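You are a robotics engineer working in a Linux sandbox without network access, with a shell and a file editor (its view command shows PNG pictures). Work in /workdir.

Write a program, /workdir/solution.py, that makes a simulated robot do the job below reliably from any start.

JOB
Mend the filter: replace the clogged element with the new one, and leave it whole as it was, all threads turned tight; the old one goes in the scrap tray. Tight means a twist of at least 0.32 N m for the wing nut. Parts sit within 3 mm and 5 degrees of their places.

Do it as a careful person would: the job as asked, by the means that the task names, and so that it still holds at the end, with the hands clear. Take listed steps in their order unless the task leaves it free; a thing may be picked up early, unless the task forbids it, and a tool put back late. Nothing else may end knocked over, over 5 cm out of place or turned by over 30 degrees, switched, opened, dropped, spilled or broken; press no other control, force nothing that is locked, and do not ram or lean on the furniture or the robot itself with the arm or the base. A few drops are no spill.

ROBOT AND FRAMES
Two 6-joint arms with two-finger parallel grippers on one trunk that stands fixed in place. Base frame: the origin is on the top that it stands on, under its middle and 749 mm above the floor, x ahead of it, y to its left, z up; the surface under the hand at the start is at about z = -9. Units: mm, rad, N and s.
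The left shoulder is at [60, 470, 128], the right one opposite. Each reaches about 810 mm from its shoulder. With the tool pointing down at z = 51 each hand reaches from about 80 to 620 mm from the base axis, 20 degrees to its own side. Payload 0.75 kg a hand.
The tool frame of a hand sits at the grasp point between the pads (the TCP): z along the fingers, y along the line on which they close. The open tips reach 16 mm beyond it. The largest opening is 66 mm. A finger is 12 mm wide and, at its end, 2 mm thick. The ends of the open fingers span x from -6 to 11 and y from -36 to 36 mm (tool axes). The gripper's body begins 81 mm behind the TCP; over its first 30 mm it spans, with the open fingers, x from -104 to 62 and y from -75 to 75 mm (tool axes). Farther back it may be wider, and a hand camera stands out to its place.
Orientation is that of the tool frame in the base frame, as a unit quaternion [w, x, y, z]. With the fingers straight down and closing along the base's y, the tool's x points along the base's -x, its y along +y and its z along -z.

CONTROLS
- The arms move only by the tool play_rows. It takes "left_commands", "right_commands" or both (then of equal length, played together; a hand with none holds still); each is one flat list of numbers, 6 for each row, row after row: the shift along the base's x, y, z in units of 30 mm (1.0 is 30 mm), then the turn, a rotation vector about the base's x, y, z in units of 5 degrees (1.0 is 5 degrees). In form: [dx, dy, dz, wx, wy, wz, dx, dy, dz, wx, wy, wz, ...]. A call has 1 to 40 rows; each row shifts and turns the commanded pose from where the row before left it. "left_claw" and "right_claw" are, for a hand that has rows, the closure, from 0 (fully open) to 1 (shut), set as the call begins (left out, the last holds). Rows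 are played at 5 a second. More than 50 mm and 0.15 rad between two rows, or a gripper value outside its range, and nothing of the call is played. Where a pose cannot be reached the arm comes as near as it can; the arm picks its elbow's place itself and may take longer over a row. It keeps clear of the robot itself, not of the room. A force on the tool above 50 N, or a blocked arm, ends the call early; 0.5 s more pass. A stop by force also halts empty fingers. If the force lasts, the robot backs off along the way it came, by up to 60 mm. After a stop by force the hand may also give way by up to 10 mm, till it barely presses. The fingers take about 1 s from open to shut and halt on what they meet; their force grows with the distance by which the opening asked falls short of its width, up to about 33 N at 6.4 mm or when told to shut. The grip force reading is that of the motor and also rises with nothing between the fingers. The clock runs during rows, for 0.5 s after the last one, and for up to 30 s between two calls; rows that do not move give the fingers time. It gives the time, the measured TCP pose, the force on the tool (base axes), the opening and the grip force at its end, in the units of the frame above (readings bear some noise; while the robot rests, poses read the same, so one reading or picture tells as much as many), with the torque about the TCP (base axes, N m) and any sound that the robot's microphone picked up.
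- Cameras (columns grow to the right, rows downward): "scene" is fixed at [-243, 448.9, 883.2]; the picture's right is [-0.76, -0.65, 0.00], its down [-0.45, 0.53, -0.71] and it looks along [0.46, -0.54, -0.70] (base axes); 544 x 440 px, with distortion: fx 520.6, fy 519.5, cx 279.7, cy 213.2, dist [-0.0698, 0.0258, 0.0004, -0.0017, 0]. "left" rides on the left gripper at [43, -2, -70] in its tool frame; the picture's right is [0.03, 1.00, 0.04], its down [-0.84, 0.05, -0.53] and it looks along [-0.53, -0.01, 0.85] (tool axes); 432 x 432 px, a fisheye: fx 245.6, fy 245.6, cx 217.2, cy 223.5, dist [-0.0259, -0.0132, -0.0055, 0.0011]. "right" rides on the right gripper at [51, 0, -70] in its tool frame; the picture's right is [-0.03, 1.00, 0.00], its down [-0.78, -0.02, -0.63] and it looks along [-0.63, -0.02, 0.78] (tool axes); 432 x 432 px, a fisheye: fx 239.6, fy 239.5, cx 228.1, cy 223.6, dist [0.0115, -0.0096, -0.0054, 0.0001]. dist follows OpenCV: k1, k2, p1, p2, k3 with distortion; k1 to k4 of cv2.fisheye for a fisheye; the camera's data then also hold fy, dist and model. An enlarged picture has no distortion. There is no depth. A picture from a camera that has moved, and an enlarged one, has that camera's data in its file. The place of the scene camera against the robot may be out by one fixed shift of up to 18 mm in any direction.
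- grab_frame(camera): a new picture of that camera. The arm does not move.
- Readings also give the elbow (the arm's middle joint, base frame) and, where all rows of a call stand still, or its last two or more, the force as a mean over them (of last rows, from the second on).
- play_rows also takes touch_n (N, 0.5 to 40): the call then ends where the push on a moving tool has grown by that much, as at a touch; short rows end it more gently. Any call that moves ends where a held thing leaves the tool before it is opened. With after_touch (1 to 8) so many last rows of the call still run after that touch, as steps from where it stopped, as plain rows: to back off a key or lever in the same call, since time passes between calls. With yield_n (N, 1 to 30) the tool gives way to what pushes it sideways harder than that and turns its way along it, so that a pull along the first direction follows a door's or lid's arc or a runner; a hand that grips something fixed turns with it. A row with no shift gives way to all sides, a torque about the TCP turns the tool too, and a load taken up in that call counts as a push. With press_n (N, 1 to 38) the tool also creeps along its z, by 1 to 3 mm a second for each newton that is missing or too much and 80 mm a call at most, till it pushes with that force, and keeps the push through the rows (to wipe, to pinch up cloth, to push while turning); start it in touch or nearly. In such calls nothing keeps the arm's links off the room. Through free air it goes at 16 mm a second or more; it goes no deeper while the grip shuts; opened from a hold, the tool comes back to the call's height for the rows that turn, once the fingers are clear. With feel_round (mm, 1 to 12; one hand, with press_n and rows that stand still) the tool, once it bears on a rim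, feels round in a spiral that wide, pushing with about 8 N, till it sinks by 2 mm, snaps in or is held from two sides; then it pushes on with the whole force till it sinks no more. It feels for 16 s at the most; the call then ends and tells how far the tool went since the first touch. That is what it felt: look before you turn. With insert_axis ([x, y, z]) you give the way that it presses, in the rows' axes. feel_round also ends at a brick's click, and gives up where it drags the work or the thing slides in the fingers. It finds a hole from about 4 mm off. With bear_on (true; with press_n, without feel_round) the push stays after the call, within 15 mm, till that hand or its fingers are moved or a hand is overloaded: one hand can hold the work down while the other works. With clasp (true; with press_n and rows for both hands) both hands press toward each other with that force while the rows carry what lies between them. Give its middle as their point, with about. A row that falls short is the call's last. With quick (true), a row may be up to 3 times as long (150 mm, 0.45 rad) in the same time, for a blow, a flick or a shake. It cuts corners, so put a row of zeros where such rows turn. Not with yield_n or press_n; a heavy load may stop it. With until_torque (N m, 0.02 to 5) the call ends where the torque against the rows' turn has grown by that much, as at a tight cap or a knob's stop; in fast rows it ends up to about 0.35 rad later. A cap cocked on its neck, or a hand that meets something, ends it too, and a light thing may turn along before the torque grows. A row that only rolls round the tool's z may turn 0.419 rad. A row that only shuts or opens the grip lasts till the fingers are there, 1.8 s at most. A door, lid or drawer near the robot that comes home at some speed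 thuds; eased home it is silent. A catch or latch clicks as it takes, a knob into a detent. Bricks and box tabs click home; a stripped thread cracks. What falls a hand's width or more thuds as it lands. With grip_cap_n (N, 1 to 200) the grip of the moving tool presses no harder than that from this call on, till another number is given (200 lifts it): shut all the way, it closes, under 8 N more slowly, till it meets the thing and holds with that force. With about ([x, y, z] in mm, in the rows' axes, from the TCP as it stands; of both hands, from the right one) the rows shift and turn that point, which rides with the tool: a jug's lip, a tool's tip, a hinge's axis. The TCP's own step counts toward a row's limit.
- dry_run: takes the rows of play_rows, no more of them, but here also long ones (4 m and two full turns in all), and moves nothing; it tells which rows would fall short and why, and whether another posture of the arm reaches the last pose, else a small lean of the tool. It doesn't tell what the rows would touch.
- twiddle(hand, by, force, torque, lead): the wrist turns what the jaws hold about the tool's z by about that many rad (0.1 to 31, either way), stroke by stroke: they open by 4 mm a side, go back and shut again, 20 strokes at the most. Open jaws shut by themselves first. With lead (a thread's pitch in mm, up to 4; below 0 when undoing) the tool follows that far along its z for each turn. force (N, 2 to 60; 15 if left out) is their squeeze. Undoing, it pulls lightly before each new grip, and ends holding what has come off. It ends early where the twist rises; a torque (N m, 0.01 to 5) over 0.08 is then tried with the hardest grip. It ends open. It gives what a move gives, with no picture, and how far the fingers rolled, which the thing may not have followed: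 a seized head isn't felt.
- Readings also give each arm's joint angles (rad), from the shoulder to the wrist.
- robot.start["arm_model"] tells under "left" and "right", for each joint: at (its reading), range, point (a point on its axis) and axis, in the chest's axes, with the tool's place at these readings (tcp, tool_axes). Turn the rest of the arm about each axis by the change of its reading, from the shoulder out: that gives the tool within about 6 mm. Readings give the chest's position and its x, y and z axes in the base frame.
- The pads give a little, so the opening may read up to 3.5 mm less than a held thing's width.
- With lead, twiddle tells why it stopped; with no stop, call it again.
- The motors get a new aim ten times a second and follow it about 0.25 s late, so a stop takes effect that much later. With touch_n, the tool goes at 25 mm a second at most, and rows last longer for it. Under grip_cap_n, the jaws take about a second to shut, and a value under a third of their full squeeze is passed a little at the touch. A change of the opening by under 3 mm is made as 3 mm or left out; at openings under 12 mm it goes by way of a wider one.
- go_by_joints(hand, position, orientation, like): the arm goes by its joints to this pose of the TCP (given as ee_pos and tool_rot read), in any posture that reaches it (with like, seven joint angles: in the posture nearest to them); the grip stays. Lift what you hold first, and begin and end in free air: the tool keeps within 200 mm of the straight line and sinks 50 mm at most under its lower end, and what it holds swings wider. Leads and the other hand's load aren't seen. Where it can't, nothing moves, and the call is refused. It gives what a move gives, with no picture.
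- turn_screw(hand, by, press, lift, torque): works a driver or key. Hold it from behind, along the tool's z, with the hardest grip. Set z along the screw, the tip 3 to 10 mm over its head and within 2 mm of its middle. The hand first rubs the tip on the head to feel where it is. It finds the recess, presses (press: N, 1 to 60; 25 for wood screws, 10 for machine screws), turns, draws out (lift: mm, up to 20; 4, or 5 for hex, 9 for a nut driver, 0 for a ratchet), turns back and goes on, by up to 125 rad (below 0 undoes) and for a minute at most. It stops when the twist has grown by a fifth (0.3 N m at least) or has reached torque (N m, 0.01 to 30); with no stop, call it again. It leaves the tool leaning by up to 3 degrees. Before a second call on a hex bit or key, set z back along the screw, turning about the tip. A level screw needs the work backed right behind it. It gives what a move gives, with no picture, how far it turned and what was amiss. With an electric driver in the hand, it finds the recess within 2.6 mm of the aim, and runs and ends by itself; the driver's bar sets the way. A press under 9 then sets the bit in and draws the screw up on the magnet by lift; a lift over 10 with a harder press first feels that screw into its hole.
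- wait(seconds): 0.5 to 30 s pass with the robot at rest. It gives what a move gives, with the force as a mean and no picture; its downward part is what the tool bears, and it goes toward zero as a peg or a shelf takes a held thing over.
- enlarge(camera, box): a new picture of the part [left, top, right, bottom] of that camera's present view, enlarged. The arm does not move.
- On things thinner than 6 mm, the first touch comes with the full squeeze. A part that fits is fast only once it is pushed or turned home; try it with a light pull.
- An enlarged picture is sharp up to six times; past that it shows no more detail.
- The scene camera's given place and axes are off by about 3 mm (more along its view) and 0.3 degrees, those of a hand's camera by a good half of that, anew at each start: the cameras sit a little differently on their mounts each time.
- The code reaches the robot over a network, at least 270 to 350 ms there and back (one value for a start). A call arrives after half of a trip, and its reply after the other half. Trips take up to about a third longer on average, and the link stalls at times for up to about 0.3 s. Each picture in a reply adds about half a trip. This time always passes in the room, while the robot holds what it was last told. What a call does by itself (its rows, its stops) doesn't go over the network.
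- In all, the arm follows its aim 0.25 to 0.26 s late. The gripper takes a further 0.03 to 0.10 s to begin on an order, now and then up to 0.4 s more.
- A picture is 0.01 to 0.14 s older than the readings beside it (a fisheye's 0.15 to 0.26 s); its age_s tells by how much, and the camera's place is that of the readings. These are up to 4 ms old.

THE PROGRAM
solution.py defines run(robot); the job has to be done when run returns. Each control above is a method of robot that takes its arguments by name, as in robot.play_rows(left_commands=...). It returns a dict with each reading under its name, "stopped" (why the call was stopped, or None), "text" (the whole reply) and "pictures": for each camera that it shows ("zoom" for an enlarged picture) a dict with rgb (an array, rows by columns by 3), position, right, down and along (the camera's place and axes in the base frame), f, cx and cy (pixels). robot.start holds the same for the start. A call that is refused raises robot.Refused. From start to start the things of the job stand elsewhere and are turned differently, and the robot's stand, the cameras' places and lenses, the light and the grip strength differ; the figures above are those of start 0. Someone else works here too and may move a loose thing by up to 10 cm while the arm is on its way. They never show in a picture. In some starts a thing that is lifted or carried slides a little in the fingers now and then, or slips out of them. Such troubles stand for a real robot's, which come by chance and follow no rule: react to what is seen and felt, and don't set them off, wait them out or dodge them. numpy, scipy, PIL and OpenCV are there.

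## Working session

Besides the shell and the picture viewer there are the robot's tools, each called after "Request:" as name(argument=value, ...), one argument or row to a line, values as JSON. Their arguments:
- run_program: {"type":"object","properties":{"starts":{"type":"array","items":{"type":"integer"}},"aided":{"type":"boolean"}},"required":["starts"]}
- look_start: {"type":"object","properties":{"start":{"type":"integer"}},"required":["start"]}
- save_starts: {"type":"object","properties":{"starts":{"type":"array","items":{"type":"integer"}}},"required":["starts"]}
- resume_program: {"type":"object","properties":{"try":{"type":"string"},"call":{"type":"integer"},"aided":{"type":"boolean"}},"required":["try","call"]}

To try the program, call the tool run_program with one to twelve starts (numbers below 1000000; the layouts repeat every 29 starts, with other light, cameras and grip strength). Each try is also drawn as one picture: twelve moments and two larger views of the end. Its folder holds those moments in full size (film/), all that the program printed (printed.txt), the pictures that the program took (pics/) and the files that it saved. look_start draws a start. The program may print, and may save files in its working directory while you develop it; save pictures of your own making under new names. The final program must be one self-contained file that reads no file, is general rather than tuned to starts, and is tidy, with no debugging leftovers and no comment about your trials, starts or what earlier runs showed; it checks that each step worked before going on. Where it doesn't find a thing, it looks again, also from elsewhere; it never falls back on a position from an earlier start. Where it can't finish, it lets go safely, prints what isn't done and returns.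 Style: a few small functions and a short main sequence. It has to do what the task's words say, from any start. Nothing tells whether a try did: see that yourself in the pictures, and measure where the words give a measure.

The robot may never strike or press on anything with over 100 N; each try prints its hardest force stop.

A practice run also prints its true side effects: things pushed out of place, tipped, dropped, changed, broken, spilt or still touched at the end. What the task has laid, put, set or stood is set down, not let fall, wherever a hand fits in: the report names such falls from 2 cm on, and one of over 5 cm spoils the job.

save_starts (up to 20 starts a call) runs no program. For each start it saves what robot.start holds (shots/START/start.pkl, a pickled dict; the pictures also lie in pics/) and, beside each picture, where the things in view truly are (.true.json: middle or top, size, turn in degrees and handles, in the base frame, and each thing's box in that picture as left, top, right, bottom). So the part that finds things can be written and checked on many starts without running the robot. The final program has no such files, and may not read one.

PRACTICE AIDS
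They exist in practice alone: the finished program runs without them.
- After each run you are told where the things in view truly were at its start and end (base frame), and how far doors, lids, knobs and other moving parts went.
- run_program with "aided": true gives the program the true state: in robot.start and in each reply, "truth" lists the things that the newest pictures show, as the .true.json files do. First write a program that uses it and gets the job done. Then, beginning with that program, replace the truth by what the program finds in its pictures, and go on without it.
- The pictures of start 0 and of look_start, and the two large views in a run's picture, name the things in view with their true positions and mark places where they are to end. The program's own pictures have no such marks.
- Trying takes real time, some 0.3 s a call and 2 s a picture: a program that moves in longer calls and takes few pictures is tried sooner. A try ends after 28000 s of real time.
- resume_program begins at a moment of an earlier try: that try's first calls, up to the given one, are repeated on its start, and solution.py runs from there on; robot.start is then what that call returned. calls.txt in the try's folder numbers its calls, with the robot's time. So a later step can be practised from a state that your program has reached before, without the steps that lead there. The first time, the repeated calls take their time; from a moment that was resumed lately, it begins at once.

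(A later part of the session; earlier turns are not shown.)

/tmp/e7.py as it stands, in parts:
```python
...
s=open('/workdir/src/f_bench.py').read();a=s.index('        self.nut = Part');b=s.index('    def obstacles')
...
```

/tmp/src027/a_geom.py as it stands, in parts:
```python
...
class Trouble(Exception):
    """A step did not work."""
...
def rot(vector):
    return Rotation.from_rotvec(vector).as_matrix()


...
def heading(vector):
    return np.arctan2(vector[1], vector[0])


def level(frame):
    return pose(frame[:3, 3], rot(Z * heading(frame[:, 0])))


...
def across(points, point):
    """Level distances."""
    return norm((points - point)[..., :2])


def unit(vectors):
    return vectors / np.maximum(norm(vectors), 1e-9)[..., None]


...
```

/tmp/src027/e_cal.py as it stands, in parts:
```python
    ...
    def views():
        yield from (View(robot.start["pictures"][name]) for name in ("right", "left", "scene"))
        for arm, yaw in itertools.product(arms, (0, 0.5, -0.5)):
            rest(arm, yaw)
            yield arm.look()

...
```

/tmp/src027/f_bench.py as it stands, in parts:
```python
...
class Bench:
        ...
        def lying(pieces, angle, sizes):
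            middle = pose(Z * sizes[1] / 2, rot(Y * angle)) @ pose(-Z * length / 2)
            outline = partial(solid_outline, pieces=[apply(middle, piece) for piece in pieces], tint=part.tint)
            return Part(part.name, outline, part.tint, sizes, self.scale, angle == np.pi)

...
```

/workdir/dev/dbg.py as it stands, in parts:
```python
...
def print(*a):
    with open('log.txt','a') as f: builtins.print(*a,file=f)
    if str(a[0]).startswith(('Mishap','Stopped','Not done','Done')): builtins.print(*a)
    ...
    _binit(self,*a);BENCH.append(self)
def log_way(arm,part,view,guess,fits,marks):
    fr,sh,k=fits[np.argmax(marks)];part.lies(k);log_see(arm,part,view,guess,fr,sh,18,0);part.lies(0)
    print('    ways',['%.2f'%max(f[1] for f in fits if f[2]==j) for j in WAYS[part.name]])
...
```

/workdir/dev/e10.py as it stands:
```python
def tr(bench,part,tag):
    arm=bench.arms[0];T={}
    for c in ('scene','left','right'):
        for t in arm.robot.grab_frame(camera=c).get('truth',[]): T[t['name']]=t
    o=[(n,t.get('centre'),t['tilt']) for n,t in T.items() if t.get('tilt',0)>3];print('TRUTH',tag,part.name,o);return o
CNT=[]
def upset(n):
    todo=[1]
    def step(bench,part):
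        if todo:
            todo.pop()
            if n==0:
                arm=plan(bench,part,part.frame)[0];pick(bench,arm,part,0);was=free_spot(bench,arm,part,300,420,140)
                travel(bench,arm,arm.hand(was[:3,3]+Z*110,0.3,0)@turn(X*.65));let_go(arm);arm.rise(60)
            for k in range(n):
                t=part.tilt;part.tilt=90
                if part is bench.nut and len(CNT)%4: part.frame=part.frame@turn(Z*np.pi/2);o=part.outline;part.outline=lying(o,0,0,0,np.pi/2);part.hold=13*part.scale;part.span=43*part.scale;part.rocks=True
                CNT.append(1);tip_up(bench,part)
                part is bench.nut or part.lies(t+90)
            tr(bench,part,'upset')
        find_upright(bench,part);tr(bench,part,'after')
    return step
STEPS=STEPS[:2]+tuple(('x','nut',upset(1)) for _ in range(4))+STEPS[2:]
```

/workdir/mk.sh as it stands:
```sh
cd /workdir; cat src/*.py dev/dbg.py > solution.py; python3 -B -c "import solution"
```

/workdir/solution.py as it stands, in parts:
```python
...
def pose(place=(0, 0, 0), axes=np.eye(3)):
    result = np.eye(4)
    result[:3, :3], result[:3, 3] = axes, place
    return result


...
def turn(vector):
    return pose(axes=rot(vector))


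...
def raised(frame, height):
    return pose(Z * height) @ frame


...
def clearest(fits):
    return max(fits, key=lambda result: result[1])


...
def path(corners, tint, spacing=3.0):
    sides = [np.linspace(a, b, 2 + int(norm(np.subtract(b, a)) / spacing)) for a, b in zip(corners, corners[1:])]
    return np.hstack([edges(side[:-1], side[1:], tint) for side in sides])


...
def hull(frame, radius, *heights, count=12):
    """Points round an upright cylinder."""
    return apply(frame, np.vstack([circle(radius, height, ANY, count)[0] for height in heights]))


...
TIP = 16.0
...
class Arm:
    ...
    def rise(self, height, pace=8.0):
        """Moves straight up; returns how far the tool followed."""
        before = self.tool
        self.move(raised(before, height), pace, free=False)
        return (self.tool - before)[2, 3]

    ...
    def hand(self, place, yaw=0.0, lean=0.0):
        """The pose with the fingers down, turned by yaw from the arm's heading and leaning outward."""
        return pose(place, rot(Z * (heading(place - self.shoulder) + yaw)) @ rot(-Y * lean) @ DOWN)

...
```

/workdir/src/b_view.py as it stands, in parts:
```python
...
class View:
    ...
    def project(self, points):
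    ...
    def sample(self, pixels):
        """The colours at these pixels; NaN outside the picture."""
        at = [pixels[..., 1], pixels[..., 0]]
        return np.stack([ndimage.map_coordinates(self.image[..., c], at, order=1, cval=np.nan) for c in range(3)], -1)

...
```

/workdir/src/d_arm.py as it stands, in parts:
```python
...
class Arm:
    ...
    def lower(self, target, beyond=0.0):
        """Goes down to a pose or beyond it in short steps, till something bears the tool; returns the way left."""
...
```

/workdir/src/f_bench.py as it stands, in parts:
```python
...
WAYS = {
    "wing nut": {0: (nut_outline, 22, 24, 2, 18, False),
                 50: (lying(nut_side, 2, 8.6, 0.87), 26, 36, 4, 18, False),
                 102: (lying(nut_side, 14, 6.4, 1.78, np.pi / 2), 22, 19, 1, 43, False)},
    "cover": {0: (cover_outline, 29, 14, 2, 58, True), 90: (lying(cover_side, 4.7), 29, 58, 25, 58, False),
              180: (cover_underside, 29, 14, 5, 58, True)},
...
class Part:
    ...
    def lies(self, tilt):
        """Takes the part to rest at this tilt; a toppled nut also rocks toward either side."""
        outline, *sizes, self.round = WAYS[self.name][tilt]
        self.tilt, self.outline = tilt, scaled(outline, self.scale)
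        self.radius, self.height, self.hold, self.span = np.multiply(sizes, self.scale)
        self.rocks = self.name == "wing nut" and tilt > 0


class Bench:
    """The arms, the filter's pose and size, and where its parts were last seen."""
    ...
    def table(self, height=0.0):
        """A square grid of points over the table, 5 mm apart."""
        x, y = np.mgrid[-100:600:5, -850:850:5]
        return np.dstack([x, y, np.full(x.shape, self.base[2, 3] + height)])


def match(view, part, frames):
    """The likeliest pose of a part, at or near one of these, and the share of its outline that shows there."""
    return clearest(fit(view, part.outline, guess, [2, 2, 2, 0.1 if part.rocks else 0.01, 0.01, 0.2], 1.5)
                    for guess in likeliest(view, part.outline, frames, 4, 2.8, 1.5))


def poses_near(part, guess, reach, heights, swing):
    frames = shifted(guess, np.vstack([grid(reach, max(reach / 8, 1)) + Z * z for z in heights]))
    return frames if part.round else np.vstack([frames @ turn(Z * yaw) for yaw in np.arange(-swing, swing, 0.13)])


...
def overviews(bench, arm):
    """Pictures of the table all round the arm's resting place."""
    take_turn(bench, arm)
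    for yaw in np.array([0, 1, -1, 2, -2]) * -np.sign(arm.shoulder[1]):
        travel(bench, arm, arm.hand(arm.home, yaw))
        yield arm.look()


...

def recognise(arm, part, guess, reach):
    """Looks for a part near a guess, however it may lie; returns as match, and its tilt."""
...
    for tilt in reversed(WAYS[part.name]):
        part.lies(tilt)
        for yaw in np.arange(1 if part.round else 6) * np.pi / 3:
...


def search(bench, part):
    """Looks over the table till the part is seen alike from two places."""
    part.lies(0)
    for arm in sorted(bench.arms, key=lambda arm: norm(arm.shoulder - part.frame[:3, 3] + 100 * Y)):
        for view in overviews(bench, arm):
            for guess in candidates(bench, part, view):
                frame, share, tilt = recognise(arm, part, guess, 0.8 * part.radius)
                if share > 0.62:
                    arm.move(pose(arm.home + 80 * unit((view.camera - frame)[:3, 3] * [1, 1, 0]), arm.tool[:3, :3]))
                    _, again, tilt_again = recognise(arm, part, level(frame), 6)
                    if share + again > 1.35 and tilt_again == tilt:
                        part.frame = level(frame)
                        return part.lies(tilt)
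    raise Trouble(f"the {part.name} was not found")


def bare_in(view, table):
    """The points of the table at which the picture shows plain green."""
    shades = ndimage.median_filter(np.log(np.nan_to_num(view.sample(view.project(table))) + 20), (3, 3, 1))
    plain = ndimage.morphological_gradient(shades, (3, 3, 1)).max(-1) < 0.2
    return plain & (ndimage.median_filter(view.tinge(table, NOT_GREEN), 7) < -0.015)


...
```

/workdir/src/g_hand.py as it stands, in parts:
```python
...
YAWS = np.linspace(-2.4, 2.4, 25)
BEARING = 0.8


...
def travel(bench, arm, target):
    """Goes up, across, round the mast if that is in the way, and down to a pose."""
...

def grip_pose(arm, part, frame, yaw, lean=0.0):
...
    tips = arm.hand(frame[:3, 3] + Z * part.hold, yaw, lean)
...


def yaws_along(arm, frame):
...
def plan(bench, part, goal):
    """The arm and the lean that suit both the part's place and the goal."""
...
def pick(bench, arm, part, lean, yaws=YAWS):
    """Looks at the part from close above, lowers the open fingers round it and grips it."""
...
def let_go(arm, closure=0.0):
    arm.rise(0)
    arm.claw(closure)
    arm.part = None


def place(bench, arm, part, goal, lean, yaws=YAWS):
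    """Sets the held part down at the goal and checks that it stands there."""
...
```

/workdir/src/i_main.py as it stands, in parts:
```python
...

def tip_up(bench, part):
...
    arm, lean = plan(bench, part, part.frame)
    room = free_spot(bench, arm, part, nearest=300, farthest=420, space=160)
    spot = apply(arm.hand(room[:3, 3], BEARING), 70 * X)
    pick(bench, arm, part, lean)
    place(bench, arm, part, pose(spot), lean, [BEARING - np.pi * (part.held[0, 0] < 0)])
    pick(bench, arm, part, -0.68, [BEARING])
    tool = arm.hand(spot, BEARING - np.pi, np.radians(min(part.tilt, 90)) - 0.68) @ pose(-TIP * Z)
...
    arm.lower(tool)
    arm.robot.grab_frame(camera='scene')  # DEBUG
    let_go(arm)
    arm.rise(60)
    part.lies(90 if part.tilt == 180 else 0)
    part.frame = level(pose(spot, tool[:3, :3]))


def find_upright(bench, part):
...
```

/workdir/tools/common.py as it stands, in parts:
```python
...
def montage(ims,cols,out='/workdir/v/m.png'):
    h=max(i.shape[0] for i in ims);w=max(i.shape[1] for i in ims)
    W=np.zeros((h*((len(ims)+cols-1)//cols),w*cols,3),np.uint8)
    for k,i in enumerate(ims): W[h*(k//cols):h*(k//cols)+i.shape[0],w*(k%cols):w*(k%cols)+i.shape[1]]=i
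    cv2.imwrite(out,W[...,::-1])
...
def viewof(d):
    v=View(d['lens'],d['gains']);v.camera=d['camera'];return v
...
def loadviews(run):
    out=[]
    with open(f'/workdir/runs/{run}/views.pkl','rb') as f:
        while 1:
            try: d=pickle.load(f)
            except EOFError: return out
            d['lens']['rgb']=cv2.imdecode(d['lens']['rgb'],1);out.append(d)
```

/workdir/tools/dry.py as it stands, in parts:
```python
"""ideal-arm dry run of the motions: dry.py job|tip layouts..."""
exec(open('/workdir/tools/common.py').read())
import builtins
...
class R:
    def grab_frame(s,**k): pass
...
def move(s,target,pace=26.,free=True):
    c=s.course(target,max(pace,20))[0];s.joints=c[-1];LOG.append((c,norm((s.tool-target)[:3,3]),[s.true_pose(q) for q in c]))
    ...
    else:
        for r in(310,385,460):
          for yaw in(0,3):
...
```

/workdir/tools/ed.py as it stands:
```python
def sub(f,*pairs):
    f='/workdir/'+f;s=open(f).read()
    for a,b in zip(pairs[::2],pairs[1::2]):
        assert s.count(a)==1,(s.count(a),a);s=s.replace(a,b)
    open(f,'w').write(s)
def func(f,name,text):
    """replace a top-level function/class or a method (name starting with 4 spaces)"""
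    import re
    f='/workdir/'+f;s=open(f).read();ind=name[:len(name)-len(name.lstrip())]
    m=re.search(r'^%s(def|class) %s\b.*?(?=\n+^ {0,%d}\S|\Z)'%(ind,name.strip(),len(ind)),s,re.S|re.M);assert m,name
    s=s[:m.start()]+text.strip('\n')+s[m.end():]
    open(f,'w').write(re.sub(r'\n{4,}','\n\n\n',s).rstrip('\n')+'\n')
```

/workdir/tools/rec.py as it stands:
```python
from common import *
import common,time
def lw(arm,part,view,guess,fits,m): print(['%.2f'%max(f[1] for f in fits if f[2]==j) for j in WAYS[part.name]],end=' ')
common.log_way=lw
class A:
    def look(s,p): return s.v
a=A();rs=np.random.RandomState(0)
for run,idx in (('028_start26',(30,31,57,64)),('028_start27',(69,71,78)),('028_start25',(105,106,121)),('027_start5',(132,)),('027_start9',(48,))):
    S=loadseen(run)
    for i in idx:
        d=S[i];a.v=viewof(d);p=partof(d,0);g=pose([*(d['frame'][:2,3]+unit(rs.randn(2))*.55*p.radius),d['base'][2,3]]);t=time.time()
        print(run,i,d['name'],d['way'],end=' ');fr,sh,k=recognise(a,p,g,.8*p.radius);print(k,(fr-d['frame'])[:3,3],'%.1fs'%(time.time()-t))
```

```bash
cd /workdir && grep -c "1 + 5 \* abs(lean)" src/g_hand.py && cat > /tmp/p.py <<'E'
import sys,re;sys.path.insert(0,'/workdir/tools')
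from ed import *
func('src/g_hand.py','grip_pose','''
def grip_pose(arm, part, frame, yaw, lean=0.0):
    """Puts the middle of the fingertips on the part, or their lowest corner if it is held at its foot."""
    tips = arm.hand(frame[:3, 3] + Z * part.hold, yaw, lean)
    return tips @ pose((-min(part.span / 12, 3.4) - 7 * lean * (part.hold < 10), 0, -TIP))
''')
func('src/f_bench.py','recognise','''
def recognise(arm, part, guess, reach):
    """Looks for a part near a guess, however it may lie; returns as match, and its tilt."""
    view, fits, marks = arm.look(hull(guess, 45 + reach, 0, 50)), [], []
    for tilt in reversed(WAYS[part.name]):
        part.lies(tilt)
        for yaw in np.arange(1 if part.round else 6) * np.pi / 3:
            frame, share = match(view, part, poses_near(part, guess @ turn(Z * yaw), reach, [0], 0.53))
            fits.append((frame, share, tilt))
            marks.append(share - 0.25 * part.rocks)  # seen aslant, an upright nut has a toppled one's silhouette
    log_way(arm, part, view, guess, fits, marks)  # DEBUG
    return fits[np.argmax(marks)]
''')
sub('dev/dbg.py','guess,fits):','guess,fits,marks):','clearest(fits);part','fits[np.argmax(marks)];part')
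sub('tools/rec.py','guess,fits):','guess,fits,m):')
sub('src/f_bench.py','lying(nut_side, 13, 6.6, 1.78, np.pi / 2), 22, 19, 2, 43','lying(nut_side, 14, 6.4, 1.78, np.pi / 2), 22, 19, 1, 43')
sub('src/i_main.py','''    travel(bench, arm, raised(tool, 50))
''','''    arm.rise(50)
    arm.move(raised(tool, 55), 15)
''')
E
python3 /tmp/p.py; sh mk.sh; cat dev/e10.py >> solution.py; cd tools; sed -i 's/Arm.claw=lambda s,c:None/Arm.claw=lambda s,*c:None/' dry.py; python3 dry.py tip 5
```

```text
1
5 310 0 left j6 0.78..1.92 j5 0.35 j7 2.54 j4 2.38 err 0 lean 0.68 low 16 mast 273
5 310 3 left j6 0.77..2.02 j5 0.42 j7 2.82 j4 2.37 err 0 lean 0.89 low -10 mast 273
5 385 0 left j6 0.83..1.95 j5 0.38 j7 2.51 j4 2.20 err 0 lean 0.68 low 16 mast 273
5 385 3 left j6 0.82..2.10 j5 0.48 j7 2.72 j4 2.20 err 0 lean 0.89 low -10 mast 273
5 460 0 left j6 0.83..2.09 j5 0.43 j7 2.47 j4 2.20 err 0 lean 0.68 low 16 mast 273
5 460 3 left j6 0.82..2.20 j5 0.59 j7 2.60 j4 2.20 err 14 lean 0.89 low -10 mast 273
```

```bash
cd /workdir && sed -i "s/^STEPS=.*/CNT.append(1)\nSTEPS=STEPS[:2]+tuple(('x','nut',upset(1)) for _ in range(3))+STEPS[2:4]+(('x','cover',upset(2)),('x','new',upset(1)),('x','ring',upset(1)))+STEPS[4:]/" dev/e10.py && sh mk.sh && cat dev/e10.py >> solution.py && tail -3 solution.py
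```

```text
    return step
CNT.append(1)
STEPS=STEPS[:2]+tuple(('x','nut',upset(1)) for _ in range(3))+STEPS[2:4]+(('x','cover',upset(2)),('x','new',upset(1)),('x','ring',upset(1)))+STEPS[4:]
```

Request:
run_program(
  starts=[26,7,10],
  aided=true,
)

```text
start 26: the program ran to its end; ended at 3610 s after 1779 calls; force stops 0; side effects: us filter stock3 was pushed out of place; picture: runs/032_start26/film.png
truly, at the start (base frame, mm): new element middle [223.0, -323.0, 24.0], turned -64.0 degrees; sight ring middle [175.0, -5.0, 101.0], turned -83.0 degrees; filter cover middle [175.0, -5.0, 120.0], turned -83.0 degrees; wing nut middle [175.0, -5.0, 140.0], turned -83.0 degrees; clogged element middle [175.0, -5.0, 60.0], turned -83.0 degrees; scrap tray top [189.0, 279.0, 0.0], turned -47.0 degrees; leaflet middle [416.0, -91.0, 137.0], turned -69.0 degrees; scrap tray middle [189.0, 279.0, 14.0], turned -47.0 degrees
truly, at the end (base frame, mm): new element middle [174.0, -5.0, 60.0], turned -26.0 degrees; sight ring middle [174.0, -5.0, 101.0], turned -67.0 degrees; filter cover middle [174.0, -5.0, 120.0], turned 94.0 degrees; wing nut middle [175.0, -5.0, 139.0], turned -58.0 degrees; clogged element middle [187.0, 280.0, 28.0], turned -62.0 degrees; scrap tray top [189.0, 279.0, 0.0], turned -47.0 degrees; scrap tray middle [189.0, 279.0, 14.0], turned -47.0 degrees; leaflet middle [416.0, -91.0, 137.0], turned -69.0 degrees; diesel filter box middle [462.0, 543.0, 31.0], turned -60.0 degrees
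Mishap: the wing nut did not come down on the table
Mishap: the wing nut did not come down on the table
Mishap: the wing nut did not come down on the table
Mishap: the new element did not come down on the table
Done

start 7: the program ran to its end; ended at 4446 s after 2251 calls; force stops 0; side effects: none; picture: runs/032_start7/film.png
truly, at the start (base frame, mm): new element middle [152.0, -165.0, 25.0], turned -155.0 degrees; sight ring middle [126.0, -19.0, 103.0], turned -92.0 degrees; filter cover middle [126.0, -19.0, 123.0], turned -92.0 degrees; wing nut middle [126.0, -19.0, 144.0], turned 69.0 degrees; clogged element middle [126.0, -19.0, 61.0], turned -92.0 degrees; scrap tray top [6.0, 170.0, 0.0], turned -121.0 degrees; leaflet middle [414.0, -88.0, 125.0], turned -91.0 degrees; scrap tray middle [6.0, 170.0, 14.0], turned -121.0 degrees
truly, at the end (base frame, mm): new element middle [125.0, -19.0, 61.0], turned 90.0 degrees; sight ring middle [125.0, -19.0, 103.0], turned -60.0 degrees; filter cover middle [125.0, -20.0, 123.0], turned 64.0 degrees; wing nut middle [126.0, -19.0, 142.0], turned 89.0 degrees; clogged element middle [6.0, 178.0, 29.0], turned -98.0 degrees; scrap tray top [6.0, 170.0, 0.0], turned -121.0 degrees; diesel filter box middle [489.0, 483.0, 31.0], turned -84.0 degrees; leaflet middle [417.0, -80.0, 125.0], turned -90.0 degrees; scrap tray middle [6.0, 170.0, 14.0], turned -121.0 degrees; test oil bottle middle [503.0, -633.0, 101.0], turned -73.0 degrees
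Mishap: the wing nut did not come down on the table
Mishap: stopped in row 4 (right hand): the held thing left the tool; the commanded pose is now the measured one
Mishap: the sight ring is not where it was expected
Done

start 10: the program ran to its end; ended at 4301 s after 2069 calls; force stops 0; side effects: none; picture: runs/032_start10/film.png
truly, at the start (base frame, mm): new element middle [137.0, -177.0, 22.0], turned 133.0 degrees; sight ring middle [257.0, -152.0, 97.0], turned -94.0 degrees; filter cover middle [257.0, -152.0, 116.0], turned -94.0 degrees; wing nut middle [257.0, -152.0, 134.0], turned -94.0 degrees; clogged element middle [257.0, -152.0, 57.0], turned -94.0 degrees; scrap tray top [296.0, 211.0, -2.0], turned -150.0 degrees; leaflet middle [457.0, -181.0, 119.0], turned -88.0 degrees; scrap tray middle [296.0, 211.0, 11.0], turned -150.0 degrees
truly, at the end (base frame, mm): new element middle [306.0, -712.0, 22.0], turned 92.0 degrees; sight ring middle [262.0, -335.0, 7.0], turned -119.0 degrees; filter cover middle [410.0, -542.0, 1.0], turned -159.0 degrees; wing nut middle [304.0, -554.0, 6.0], turned 124.0 degrees; clogged element middle [257.0, -152.0, 57.0], turned -94.0 degrees; scrap tray top [296.0, 211.0, -2.0], turned -150.0 degrees; scrap tray middle [296.0, 211.0, 11.0], turned -150.0 degrees; leaflet middle [457.0, -181.0, 119.0], turned -88.0 degrees
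Mishap: stopped in row 9 (right hand): the held thing left the tool; the commanded pose is now the measured one
Mishap: the fingers did not close on the wing nut
Mishap: stopped in row 4 (right hand): the held thing left the tool; the commanded pose is now the measured one
Mishap: the wing nut is not where it was expected
Mishap: the new element was not found
Mishap: the new element was not found
Mishap: the new element was not found
Mishap: the new element was not found
Mishap: the new element was not found
Mishap: the new element was not found
Mishap: the new element was not found
Stopped: the new element could not be handled
Not done: x; x; put the old element in the tray; fit the new element; refit the sight ring; refit the cover; screw the wing nut on tight
```

View /workdir/runs/032_start26/film.png

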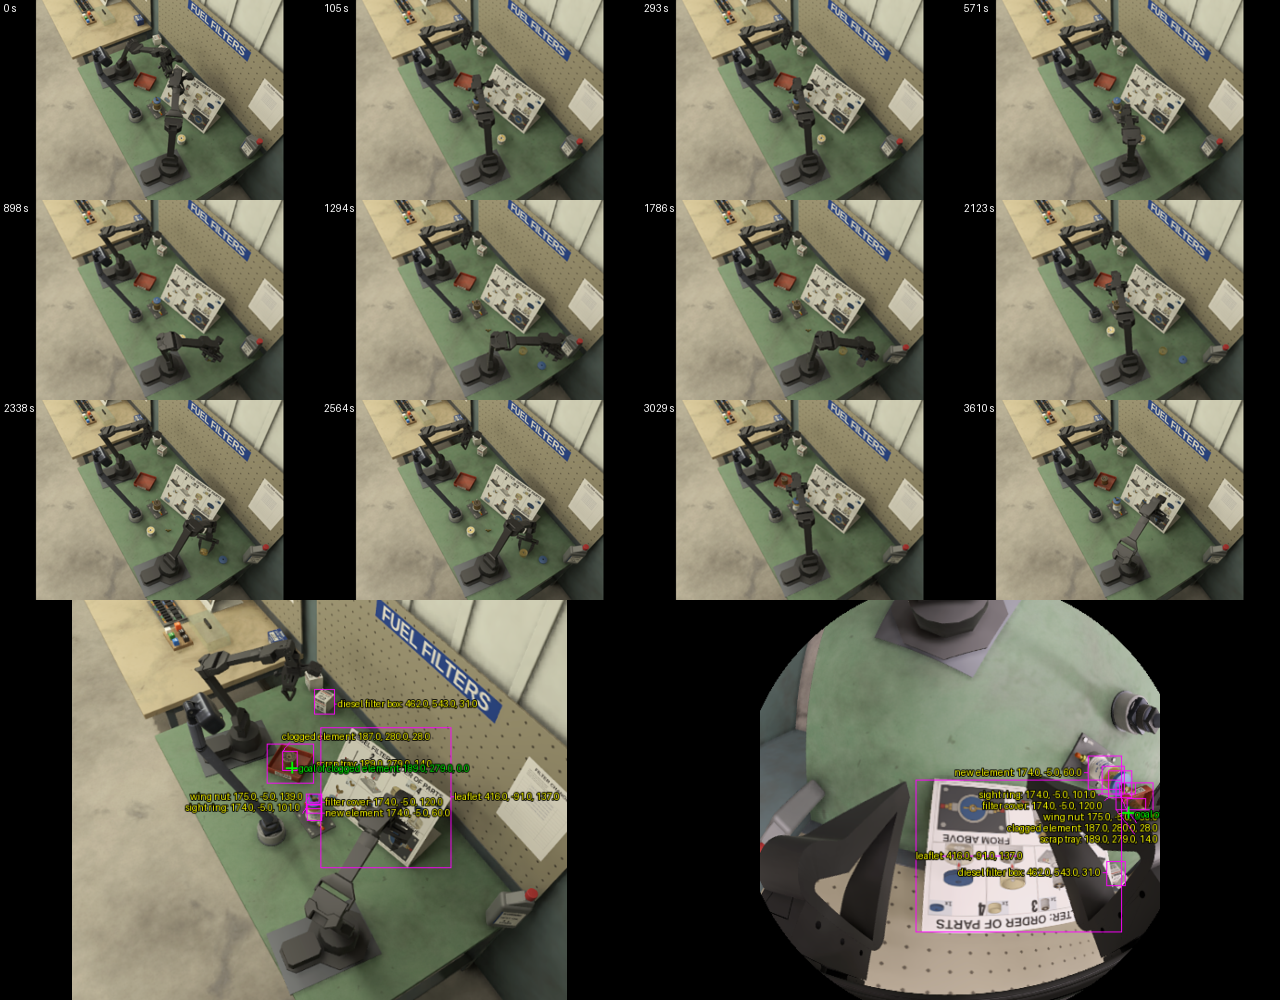

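```bash
cd /workdir && for s in 26 7 10; do echo == $s; grep -B1 "TRUTH\|Mishap" runs/032_start$s/log.txt | grep "TRUTH\|Mishap\|lower" | cut -c1-100 | uniq | head -30; done
```

```text
== 26
    lower -1.0/5/0 -2.1/9/0 -4.3/8/1 -6.7/11/1 -8.8/11/1 -11.3/8/1 -15.0/8/1
Mishap: the wing nut did not come down on the table
TRUTH after wing nut []
    lower -0.8/3/0 -1.9/9/0 -3.3/9/1 -5.0/10/1 -9.5/4/2 -11.8/6/1 -12.3/13/1
Mishap: the wing nut did not come down on the table
TRUTH after wing nut []
    lower -2.0/10/1 -3.7/12/2 -4.8/10/2 -8.4/5/3 -11.4/6/2 -12.6/13/2 -12.7/18/3
Mishap: the wing nut did not come down on the table
TRUTH after wing nut []
    lower 42.6/3/0 36.8/4/0 29.9/2/0 22.7/2/0 16.4/3/0 13.9/7/0 13.6/10/1
TRUTH upset cover []
TRUTH after cover []
    lower 1.0/3/0 -1.2/2/0 -3.6/3/0 -6.8/1/0 -9.7/2/0 -11.8/3/0 -14.4/3/0
Mishap: the new element did not come down on the table
TRUTH after new element []
    lower 50.2/3/0 45.0/2/0 39.3/3/1 34.1/3/1 28.2/3/1 27.7/14/1
TRUTH upset sight ring [('sight ring', [322.0, -467.0, 24.0], 90)]
TRUTH after sight ring []
== 7
    lower 0.1/2/0 -2.7/3/0 -5.2/11/0 -7.1/10/0 -11.0/4/1 -12.9/7/0 -14.3/9/0
Mishap: the wing nut did not come down on the table
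TRUTH after wing nut []
    lower 20.6/3/0 14.2/2/1 9.5/4/1 7.2/5/0 7.2/7/1 5.8/9/2 5.4/10/2
TRUTH upset wing nut [('wing nut', [302.0, -551.0, 3.0], 103)]
Mishap: stopped in row 4 (right hand): the held thing left the tool; the commanded pose is now the m
TRUTH after wing nut []
    lower 11.2/4/1 7.7/4/1 7.6/5/1 7.2/8/2 6.5/9/3 5.5/10/4 5.0/15/4
TRUTH upset wing nut [('wing nut', [301.0, -551.0, 3.0], 103)]
TRUTH after wing nut []
    lower 37.7/2/0 32.3/2/1 25.8/1/1 19.5/2/1 12.4/2/0 9.8/5/0 9.7/9/1
TRUTH upset cover [('filter cover', [139.0, -716.0, 3.0], 180)]
TRUTH after cover []
    lower 49.8/3/0 44.0/2/0 37.6/2/0 31.4/1/0 28.7/10/0 28.5/18/1
TRUTH upset new element [('new element', [105.0, -715.0, 24.0], 90)]
TRUTH after new element []
    lower 47.4/1/0 41.9/2/0 34.9/2/0 29.3/3/0 25.1/6/0 24.6/18/1
TRUTH upset sight ring [('sight ring', [142.0, -715.0, 25.0], 90)]
TRUTH after sight ring []
Mishap: the sight ring is not where it was expected
== 10
Mishap: stopped in row 9 (right hand): the held thing left the tool; the commanded pose is now the m
    lower 8.3/3/1 5.6/4/1 3.4/3/1 1.5/2/1 1.4/6/1 1.4/7/2 1.4/11/2
Mishap: the fingers did not close on the wing nut
Mishap: stopped in row 4 (right hand): the held thing left the tool; the commanded pose is now the m
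TRUTH after wing nut []
Mishap: the wing nut is not where it was expected
TRUTH after wing nut []
    lower 29.9/2/0 23.2/2/0 17.1/4/0 11.0/2/0 7.8/5/0 6.9/8/0 6.9/12/1
TRUTH upset wing nut [('wing nut', [300.0, -557.0, 1.0], 103)]
TRUTH after wing nut []
    lower 30.9/1/0 26.0/3/0 20.4/2/0 13.6/2/1 11.1/5/0 11.0/8/1 11.0/11/3
TRUTH upset cover [('filter cover', [409.0, -543.0, 1.0], 180)]
TRUTH after cover []
    lower 49.2/2/0 44.5/2/0 38.8/2/1 33.0/2/1 29.4/5/1 29.0/12/2
TRUTH upset new element [('new element', [306.0, -712.0, 22.0], 90)]
Mishap: the new element was not found
```

```bash
cd /workdir && grep -B9 -A4 "Mishap: the new element did not" runs/032_start26/log.txt | cut -c1-150; grep -A62 "TRUTH upset new" runs/032_start10/log.txt | grep -v ways | awk '$5>.4 || /seat \[[ 0-9.-]+ -5[0-9][0-9]/' | cut -c1-150;  grep -B9 "Mishap: the sight ring is not" runs/032_start7/log.txt | cut -c1-150; grep -B9 -m1 "Mishap" runs/032_start10/log.txt | cut -c1-150
```

```text
TRUTH after cover []
plan new element right lean 0.00 cost 0.00 [ 225.1 -322.    -0.4] [ 225.1 -322.    -0.4]
room 82.46211251235322
    see97 new element~90 0.95 d [ 2.1 -0.5 -0.2] seat [  47.9 -316.3  -35.3] tilt [-0.1 -0.2] hand [  3.   -0.2 121. ]
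    see98 new element~90 0.96 d [ 0.4  0.1 -0.5] seat [  48.3 -316.3  -35.8] tilt [-0.1 -0.1] hand [ 4.   0.1 81.7]
    lower 22.9/3/0 16.7/4/0 11.3/4/0 7.0/4/0 4.1/3/0 1.5/4/0 0.2/2/0
  shut t2000 [0.  0.5 0. ] q7 -0.04 lag 0.008 Fz 4.2 T -0.03 w 55.1
    see99 new element~90 0.91 d [-0.9 -0.1 -6.5] seat [ 101.  -763.2   28.2] tilt [ 0.2 -0.1] hand [ 3.  -0.2 56. ]
    lower 1.0/3/0 -1.2/2/0 -3.6/3/0 -6.8/1/0 -9.7/2/0 -11.8/3/0 -14.4/3/0
Mishap: the new element did not come down on the table
room 120.0
    see100 new element~90 0.94 d [ 0. -0.  0.] seat [-123.7 -173.    35.4] tilt [-0.  -0.3] hand [ 3.  -0.2 56. ]
    lower 14.5/3/0 9.8/3/0 6.4/4/0 3.8/3/0 1.2/3/0 -1.5/3/0 -1.9/10/0
    see101 new element~90 0.94 d [-0.4  0.2  0.3] seat [-124.8 -172.6  -37.1] tilt [-0.1  0.1] hand [ 3.6 -0.6 94.3]
TRUTH upset new element [('new element', [306.0, -712.0, 22.0], 90)]
    see121 new element~90 0.67 d [ 14.5 -14.   -0.9] seat [  50.9 -563.5  -35.4] tilt [0.7 0. ] hand [ 139.1 -336.9  341.4]
    see122 new element~90 0.66 d [ 1.3 -1.4 -1.6] seat [  52.2 -564.8  -37. ] tilt [0.7 0.2] hand [ 157.4 -414.3  343.5]
    see123 new element 0.18 d [-4.3 20.1 -1.3] seat [-28.  -39.3 -35.9] tilt [-0.8  0. ] hand [-49.6  75.2 336.1]
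    see124 new element~90 0.14 d [3.7 1.  0.8] seat [   5.1 -193.4  -33.8] tilt [ 0.5 -0.3] hand [  3.  -73.3 335.9]
    see125 new element~90 0.16 d [17.2 -6.4 -0.7] seat [ 13.5 -65.8 -35.3] tilt [-0.5  0.1] hand [-71.1  30.9 335.9]
    see126 new element~90 0.41 d [ 9.3 -0.6  2. ] seat [  35.6 -560.   -32.6] tilt [ 0.8 -0. ] hand [ 169.  -401.6  339. ]
    see127 new element 0.27 d [ 5.3 -0.6  3.1] seat [  1.7  15.  -31.4] tilt [ 0.1 -0.1] hand [-103.3  105.9  331.1]
    see128 new element~90 0.16 d [-17.3  12.3   1.3] seat [ 144.  -197.1  -33.3] tilt [0.  0.9] hand [-113.4 -149.3  335.4]
    see129 new element~90 0.44 d [ 4.8 14.9  0.4] seat [161.1 -84.6 -34.2] tilt [ 0.6 -4.2] hand [-186.9  -62.4  334.9]
    see130 new element~90 0.27 d [-3.8  6.5 -1.2] seat [ 192.6 -197.9  -35.8] tilt [ 0.1 -1.2] hand [  -7.7 -200.   338.9]
    see131 new element~90 0.17 d [0.2 3.7 0. ] seat [ 126.6 -100.7  -34.5] tilt [ 0.2 -0.3] hand [-103.9 -132.6  337.5]
    see132 new element 0.28 d [ 5.1 10.4  1.2] seat [   6.4 -184.   -33.4] tilt [-0.8  0.2] hand [-18.8 -13.7 336.6]
    see133 new element~90 0.33 d [  6.3 -18.9  -0.9] seat [  2.6  31.6 -35.5] tilt [-0.1 -0.4] hand [-234.4   -6.7  338.3]
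    see134 new element 0.17 d [-18.5  -0.8  -0.7] seat [-22.2 -60.2 -35.2] tilt [ 0.9 -0.8] hand [-142.2   16.8  338.2]
    see135 new element~90 0.31 d [-1.8  9.7 -1.9] seat [  4.6  25.2 -36.5] tilt [0.3 0.6] hand [-228.1   -8.7  339.3]
    see136 new element~90 0.25 d [-13.8  10.    0.5] seat [ 147.5 -194.5  -34.1] tilt [ 0.4 -2.4] hand [ -10.5 -154.9  337.3]
    see137 new element~90 0.18 d [-8.1  0.9  0.8] seat [138.2  46.4 -33.8] tilt [ 0.3 -0.2] hand [-251.2 -142.   336.4]
    see138 new element~90 0.22 d [13.7 12.6  0.2] seat [ 235.1 -181.9  -34.3] tilt [-0.1 -2.2] hand [-210.2  125.7  336.7]
    see139 new element~90 0.22 d [15.  10.1 -1.5] seat [ 296.3 -184.4  -36. ] tilt [-0.1 -2.1] hand [-266.5  150.   338.3]
    see140 new element~90 0.14 d [ 18.6 -14.5   0.2] seat [  14.9 -194.   -34.3] tilt [0.2 0.1] hand [-17.   19.5 337.5]
    see141 new element~90 0.29 d [ 6.7  0.1 -1.8] seat [  8.1  35.7 -36.3] tilt [-0.7 -0.2] hand [ 88.6 223.5 338.3]
    see142 new element 0.18 d [-13.6  17.    0.4] seat [-17.3 -42.5 -34.2] tilt [0.3 0.8] hand [ 77.6 142.1 336.7]
    see143 new element~90 0.16 d [-10.8   1.    1.4] seat [135.5 136.5 -33.2] tilt [-0.1  0.1] hand [ 17.5 369.6 334.2]
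    see144 new element~90 0.34 d [ 5.6  6.9 -0.8] seat [  7.   37.5 -35.4] tilt [-0.9 -0.2] hand [ 90.4 224.7 337.4]
    see145 new element~90 0.23 d [-12.7   6.3   0.9] seat [ 268.6 -183.2  -33.7] tilt [-0.  -2.3] hand [-241.   139.1  336. ]
    see146 new element~90 0.20 d [ 9.8 -3.1  0.7] seat [136.1 -67.6 -33.9] tilt [0.  0.1] hand [  45.6 -192.6  335.5]
    see147 new element~90 0.34 d [ 15.7 -18.5   1.7] seat [  37.  -557.9  -32.8] tilt [ 0.1 -0.2] hand [236.7 269.7 335.6]
    see148 new element~90 0.14 d [  9.3 -11.7   3.4] seat [  15.6 -206.2  -31.2] tilt [-0.1 -0.2] hand [ 22.8 -10.4 333.5]
    see149 new element~90 0.15 d [ 3.3 20.2 -1.8] seat [ -0.3 -39.2 -36.3] tilt [-0.5  0.2] hand [ -83.5 -140.1  338.5]
    see150 new element~90 0.14 d [-6.9  8.4 -0. ] seat [  39.5 -391.   -34.6] tilt [-0.2 -0. ] hand [145.7 129.8 337.1]
    see151 new element~90 0.18 d [-5.8  5.3 -1.1] seat [  0.6  20.8 -35.6] tilt [-0.  -0.5] hand [-116.2 -190.4  337.7]
    lower 18.7/4/0 12.7/3/0 8.8/4/0 7.0/3/0 5.5/3/1 2.5/3/1 0.0/4/1
  shut t3492 [0.7 0.1 0.2] q7 -0.04 lag -0.001 Fz -0.3 T -0.07 w 56.8
    see207 new element 0.95 d [ 0.6 -0.1 -0.3] seat [  0.5  -0.3 132.4] tilt [-0.   0.2] hand [ 3.9 -0.1 50.5]
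    lower 6.8/2/1 5.1/-2/1 3.2/0/2 0.8/2/2 -0.5/4/2 -0.5/6/3 -0.6/9/4
  slip t3551 [ 0.4  1.2 -0.6] q7 -0.04 lag -0.006 Fz 9.1 T 0.0 w 56.5
    see208 new element 0.86 d [ 0.  -0.1 -0.1] seat [ 0.6  1.7 -0.7] tilt [-0.2 -0.2] hand [ 4.  -0.2 50.6]
    see209 new element 0.84 d [-0.6 -0.5 -0.1] seat [-0.1  1.4 -0.8] tilt [-0.1 -0.2] hand [ 5.5 -0.1 91.2]
plan sight ring right lean 0.00 cost 0.00 [ 224.7 -239.3    0.4] [128.7 -19.5  95.7]
    see210 sight ring 0.00 d [0. 0. 0.] seat [  96.  -219.9  -95.3] tilt [0. 0.] hand [ 2.9  1.2 89.4]
Mishap: the sight ring is not where it was expected
    lower 27.9/4/0 22.0/4/0 15.9/4/0 11.1/4/0 6.4/2/1 3.7/3/0 3.2/11/0
    see15 wing nut 0.88 d [-1.6 -2.2 -2.2] seat [  33.5 -324.5 -125.9] tilt [ 0.3 -0.1] hand [ 1.2 -1.5 54. ]
plan wing nut right lean 0.00 cost 0.00 [ 292.2 -475.1   -7.5] [ 292.2 -475.1   -7.5]
room 120.0
    see16 wing nut~90 0.94 d [-0.6 -0.4 -0.6] seat [  32.9 -324.9 -126.5] tilt [ 0.2 -0.1] hand [ 3.5 -0.5 98.8]
    see17 wing nut~90 0.88 d [0.2 0.  0.7] seat [  33.1 -324.9 -125.8] tilt [ 0.4 -0.3] hand [ 2.9 -0.5 46.6]
    lower 12.2/3/0 8.8/3/0 5.5/3/1 2.9/4/0 0.7/3/0
  shut t407 [ 0.3 -1.3 -0.1] q7 1.35 lag -0.007 Fz -0.1 T 0.04 w 41.2
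TEXT 414.9 right heard: thud stopped in row 9 (right hand): the held thing left the tool; the commanded pose is now the measured one
Mishap: stopped in row 9 (right hand): the held thing left the tool; the commanded pose is now the measured one
```

```bash
cd /workdir/tools && cat > bare.py <<'E'
from common import *
ims=[]
for run in sys.argv[1:]:
    V=[d for d in loadviews(run)];b=Bench([],V[0]['base'],V[0]['scale']);T=b.table();bare=np.zeros(T.shape[:2],bool);col=np.zeros(T.shape);seen=set()
    for d in V[::-1]:
        k=d['side'],round(heading(d['camera'][:,0])*2)
        if k in seen: continue
        seen.add(k);v=viewof(d);m=bare_in(v,T);c=np.nan_to_num(v.sample(v.project(T)));u=m|(~bare&(c.sum(-1)>col.sum(-1)));col[u]=c[u];bare|=m
    im=np.vstack([col,np.repeat(bare[...,None]*200,3,-1)]).clip(0,255).astype(np.uint8)[::-1,::-1].copy()
    for y in(-600,600): im[:,(850+y)//5]=(255,0,0)
    cv2.putText(im,run,(4,14),0,.5,(255,255,0),1);ims.append(im)
montage(ims,4)
E
python3 bare.py 032_start26 031_start26 032_start7 032_start10 031_start3 030_start25 028_start27 028_start24; grep -h "^plan \(wing\|cover\|sight\)" ../runs/0[12][19]_*/log.txt | sed 's/.*\[\(.*\)\]/\1/' | awk '$3<20{print int($2/50)*50}' | sort -n | uniq -c | tr '\n' ' '
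```

```text
      4 -550       7 -500       5 -450       6 -400       5 -350       9 -300      14 -250       3 -200       6 -150       2 -100       3 100       1 150       1 250       1 300       1 350       2 450       1 500       1 550 
```

View /workdir/v/m.png

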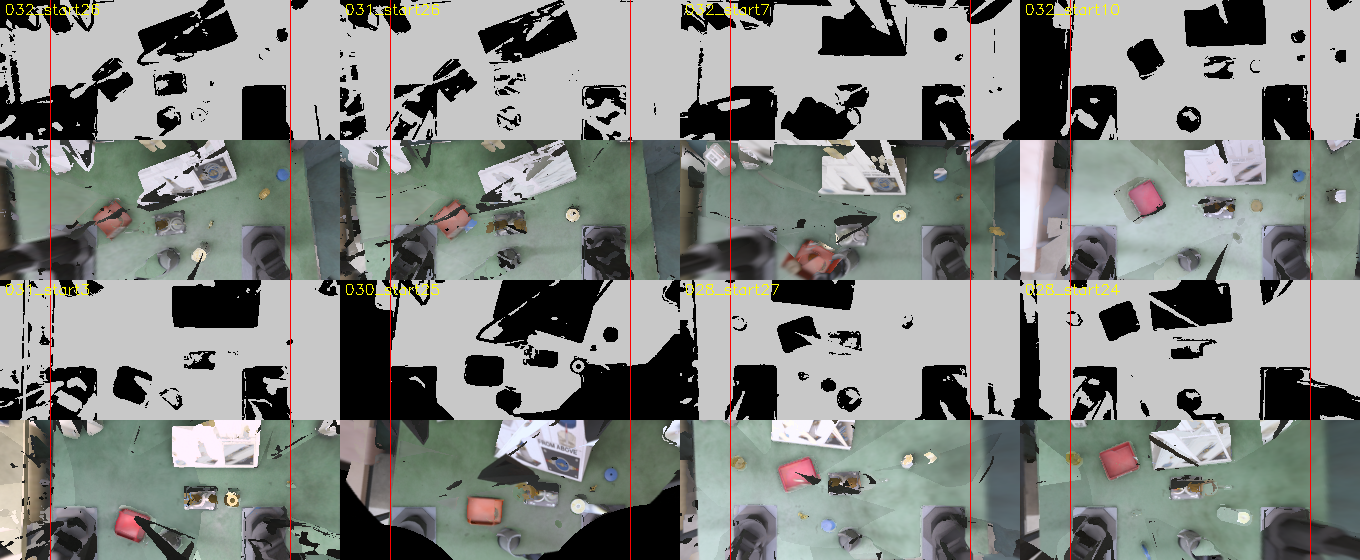

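```bash
cd /workdir && cat > /tmp/p.py <<'E'
import sys,re;sys.path.insert(0,'/workdir/tools')
from ed import *
func('src/f_bench.py','free_spot','''
def free_spot(bench, arm, part, bearing=0.0):
    """A pose on bare table between the arms' plates, with room for the hand: upright, or leaning at a bearing."""
    table = bench.table()
    apart = np.min([across(table, other.frame[:3, 3]) for other in bench.parts if other is not part], 0)
    away, outward = across(table, arm.shoulder), unit((table - arm.shoulder) * [1, 1, 0]) @ rot(-Z * bearing)
    nearest, farthest, overhangs = (240, 370, (30, 95, 160)) if bearing else (210, 460, (0,))
    handy = (apart > 110) & (nearest < away) & (away < farthest) & (np.abs(table[..., 1]) < 520)
    cells = np.moveaxis([table + outward * overhang - table[0, 0] for overhang in overhangs], -1, 0)[:2] / 5
    bare = np.minimum(apart, across(table, part.frame[:3, 3])) < 50
    for view in overviews(bench, arm):
        bare |= bare_in(view, table)
        clear = np.minimum(ndimage.distance_transform_edt(np.pad(bare, 1), 5)[1:-1, 1:-1], apart + 10)
        room = handy * ndimage.map_coordinates(np.minimum(clear, 120), cells, order=1).min(0)
        if room.max() > 105:
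            break
    print('room', room.max())  # DEBUG
    if room.max() < 65:
        raise Trouble(f"there is no room to lay the {part.name} down")
    return pose(table.reshape(-1, 3)[np.argmax(20 * room - across(table, bench.base[:3, 3]))])
''')
E
python3 /tmp/p.py; cd tools; cat > spot.py <<'E'
from common import *
import common,builtins
for f in sorted(glob.glob('/workdir/runs/0[23]*/views.pkl')):
    run=f.split('/')[-2];V=loadviews(run)
    class A: pass
    a=A();a.side='right' if V[0]['base'][1,3]<0 else 'left';a.shoulder=np.array([60,-470. if a.side=='right' else 470,128])
    W=[d for d in V if d['side']==a.side]
    if len(W)<4: continue
    out=[];common.print=lambda t,r:out.append(int(r))
    d0=W[3];b=Bench([],d0['base'],d0['scale'])
    for p in b.parts: p.frame=d0['frames'][p.name]
    U={}
    for d in W[3:]+W[:3]: U.setdefault(round(heading(d['camera'][:,0])*2),d)
    common.overviews=lambda b,a:map(viewof,U.values())
    for br in(0,.8,-.8):
        try: s=free_spot(b,a,b.ring,br);out.append(s[:2,3].astype(int))
        except Trouble: out.append('none')
    builtins.print(run,a.side[0],len(U),*out)
E
python3 spot.py
```

```text
027_start18 r 5 120 [ 185 -250] 114 [ 300 -515] 120 [ 300 -475]
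027_start5 l 2 106 [385 310] 109 [340 340] 44 none
027_start9 r 7 120 [ 325 -450] 120 [ 300 -490] 120 [ 300 -465]
028_start24 l 5 107 [ 70 160] 90 [ 20 230] 66 [255 325]
028_start25 r 3 93 [  30 -150] 40 none 61 none
028_start26 r 5 120 [ 330 -455] 101 [ 365 -515] 120 [ 300 -445]
028_start27 l 5 120 [410 475] 90 [400 515] 69 [190 260]
030_start25 r 1 91 [  65 -140] 38 none 63 none
030_start26 r 5 120 [ 330 -455] 101 [ 365 -515] 120 [ 300 -445]
030_start27 l 1 120 [110 155] 120 [300 475] 90 [175 250]
030_start3 r 5 109 [ 280 -515] 46 none 111 [ 300 -515]
031_start26 r 5 120 [ 175 -205] 73 [  70 -230] 113 [ 320 -420]
031_start27 l 1 120 [115 245] 120 [300 475] 47 none
031_start3 r 5 110 [  35 -175] 56 none 99 [ 360 -515]
032_start10 r 6 105 [ 265 -335] 40 none 88 [ 405 -485]
032_start26 r 5 120 [  60 -185] 95 [ 375 -515] 120 [ 315 -435]
032_start7 r 5 120 [ 295 -420] 120 [ 300 -510] 119 [ 290 -400]
```

```bash
cd /workdir && cat > /tmp/p.py <<'E'
import sys,re;sys.path.insert(0,'/workdir/tools')
from ed import *
func('src/i_main.py','tip_up','''
def tip_up(bench, part):
    """Lays a toppled part where there is room, its top away from the arm, and raises that top."""
    arm, lean = plan(bench, part, part.frame)
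    ahead, about = np.sign(arm.shoulder[1]) * np.array([0.8, 0.8 - np.pi])
    spot = free_spot(bench, arm, part, ahead)
    pick(bench, arm, part, lean)
    place(bench, arm, part, spot, lean, [ahead if part.held[0, 0] > 0 else about])
    pick(bench, arm, part, -0.68, [ahead])
    tool = arm.hand(spot[:3, 3], about, np.radians(min(part.tilt, 90)) - 0.68) @ pose(-TIP * Z)
    arm.rise(50)
    arm.move(raised(tool, 55), 15)
    arm.lower(tool)
    arm.robot.grab_frame(camera='scene')  # DEBUG
    let_go(arm)
    arm.rise(60)
    part.lies(90 if part.tilt == 180 else 0)
    part.frame = level(pose(spot[:3, 3], tool[:3, :3]))
''')
sub('src/g_hand.py','BEARING = 0.8\n','')
sub('src/f_bench.py','share + again > 1.35','share + again > 1.3')
E
python3 /tmp/p.py; sh mk.sh; cd tools; sed -i 's/(310,385,460)/(240,305,370)/' dry.py; python3 dry.py tip 5 3; cp -r ../src /tmp/src033
```

```text
5 240 0 left j6 0.77..1.92 j5 0.33 j7 2.56 j4 2.47 err 0 lean 0.68 low 16 mast 273
5 240 3 left j6 0.76..2.00 j5 0.40 j7 2.85 j4 2.46 err 0 lean 0.89 low -10 mast 273
5 305 0 left j6 0.82..1.92 j5 0.36 j7 2.52 j4 2.24 err 0 lean 0.68 low 16 mast 273
5 305 3 left j6 0.81..2.06 j5 0.45 j7 2.77 j4 2.23 err 0 lean 0.89 low -10 mast 273
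5 370 0 left j6 0.83..1.99 j5 0.40 j7 2.49 j4 2.20 err 0 lean 0.68 low 16 mast 273
5 370 3 left j6 0.82..2.16 j5 0.52 j7 2.68 j4 2.20 err 0 lean 0.89 low -10 mast 273
3 240 0 right j6 0.76..1.92 j5 0.33 j7 2.56 j4 2.47 err 0 lean 0.68 low 16 mast 246
3 240 3 right j6 0.75..2.00 j5 0.40 j7 2.86 j4 2.46 err 0 lean 0.89 low -10 mast 277
3 305 0 right j6 0.81..1.92 j5 0.36 j7 2.53 j4 2.23 err 0 lean 0.68 low 16 mast 246
3 305 3 right j6 0.80..2.06 j5 0.45 j7 2.77 j4 2.23 err 0 lean 0.89 low -10 mast 277
3 370 0 right j6 0.82..1.99 j5 0.40 j7 2.50 j4 2.21 err 0 lean 0.68 low 16 mast 246
3 370 3 right j6 0.81..2.16 j5 0.52 j7 2.68 j4 2.20 err 0 lean 0.89 low -10 mast 277
```

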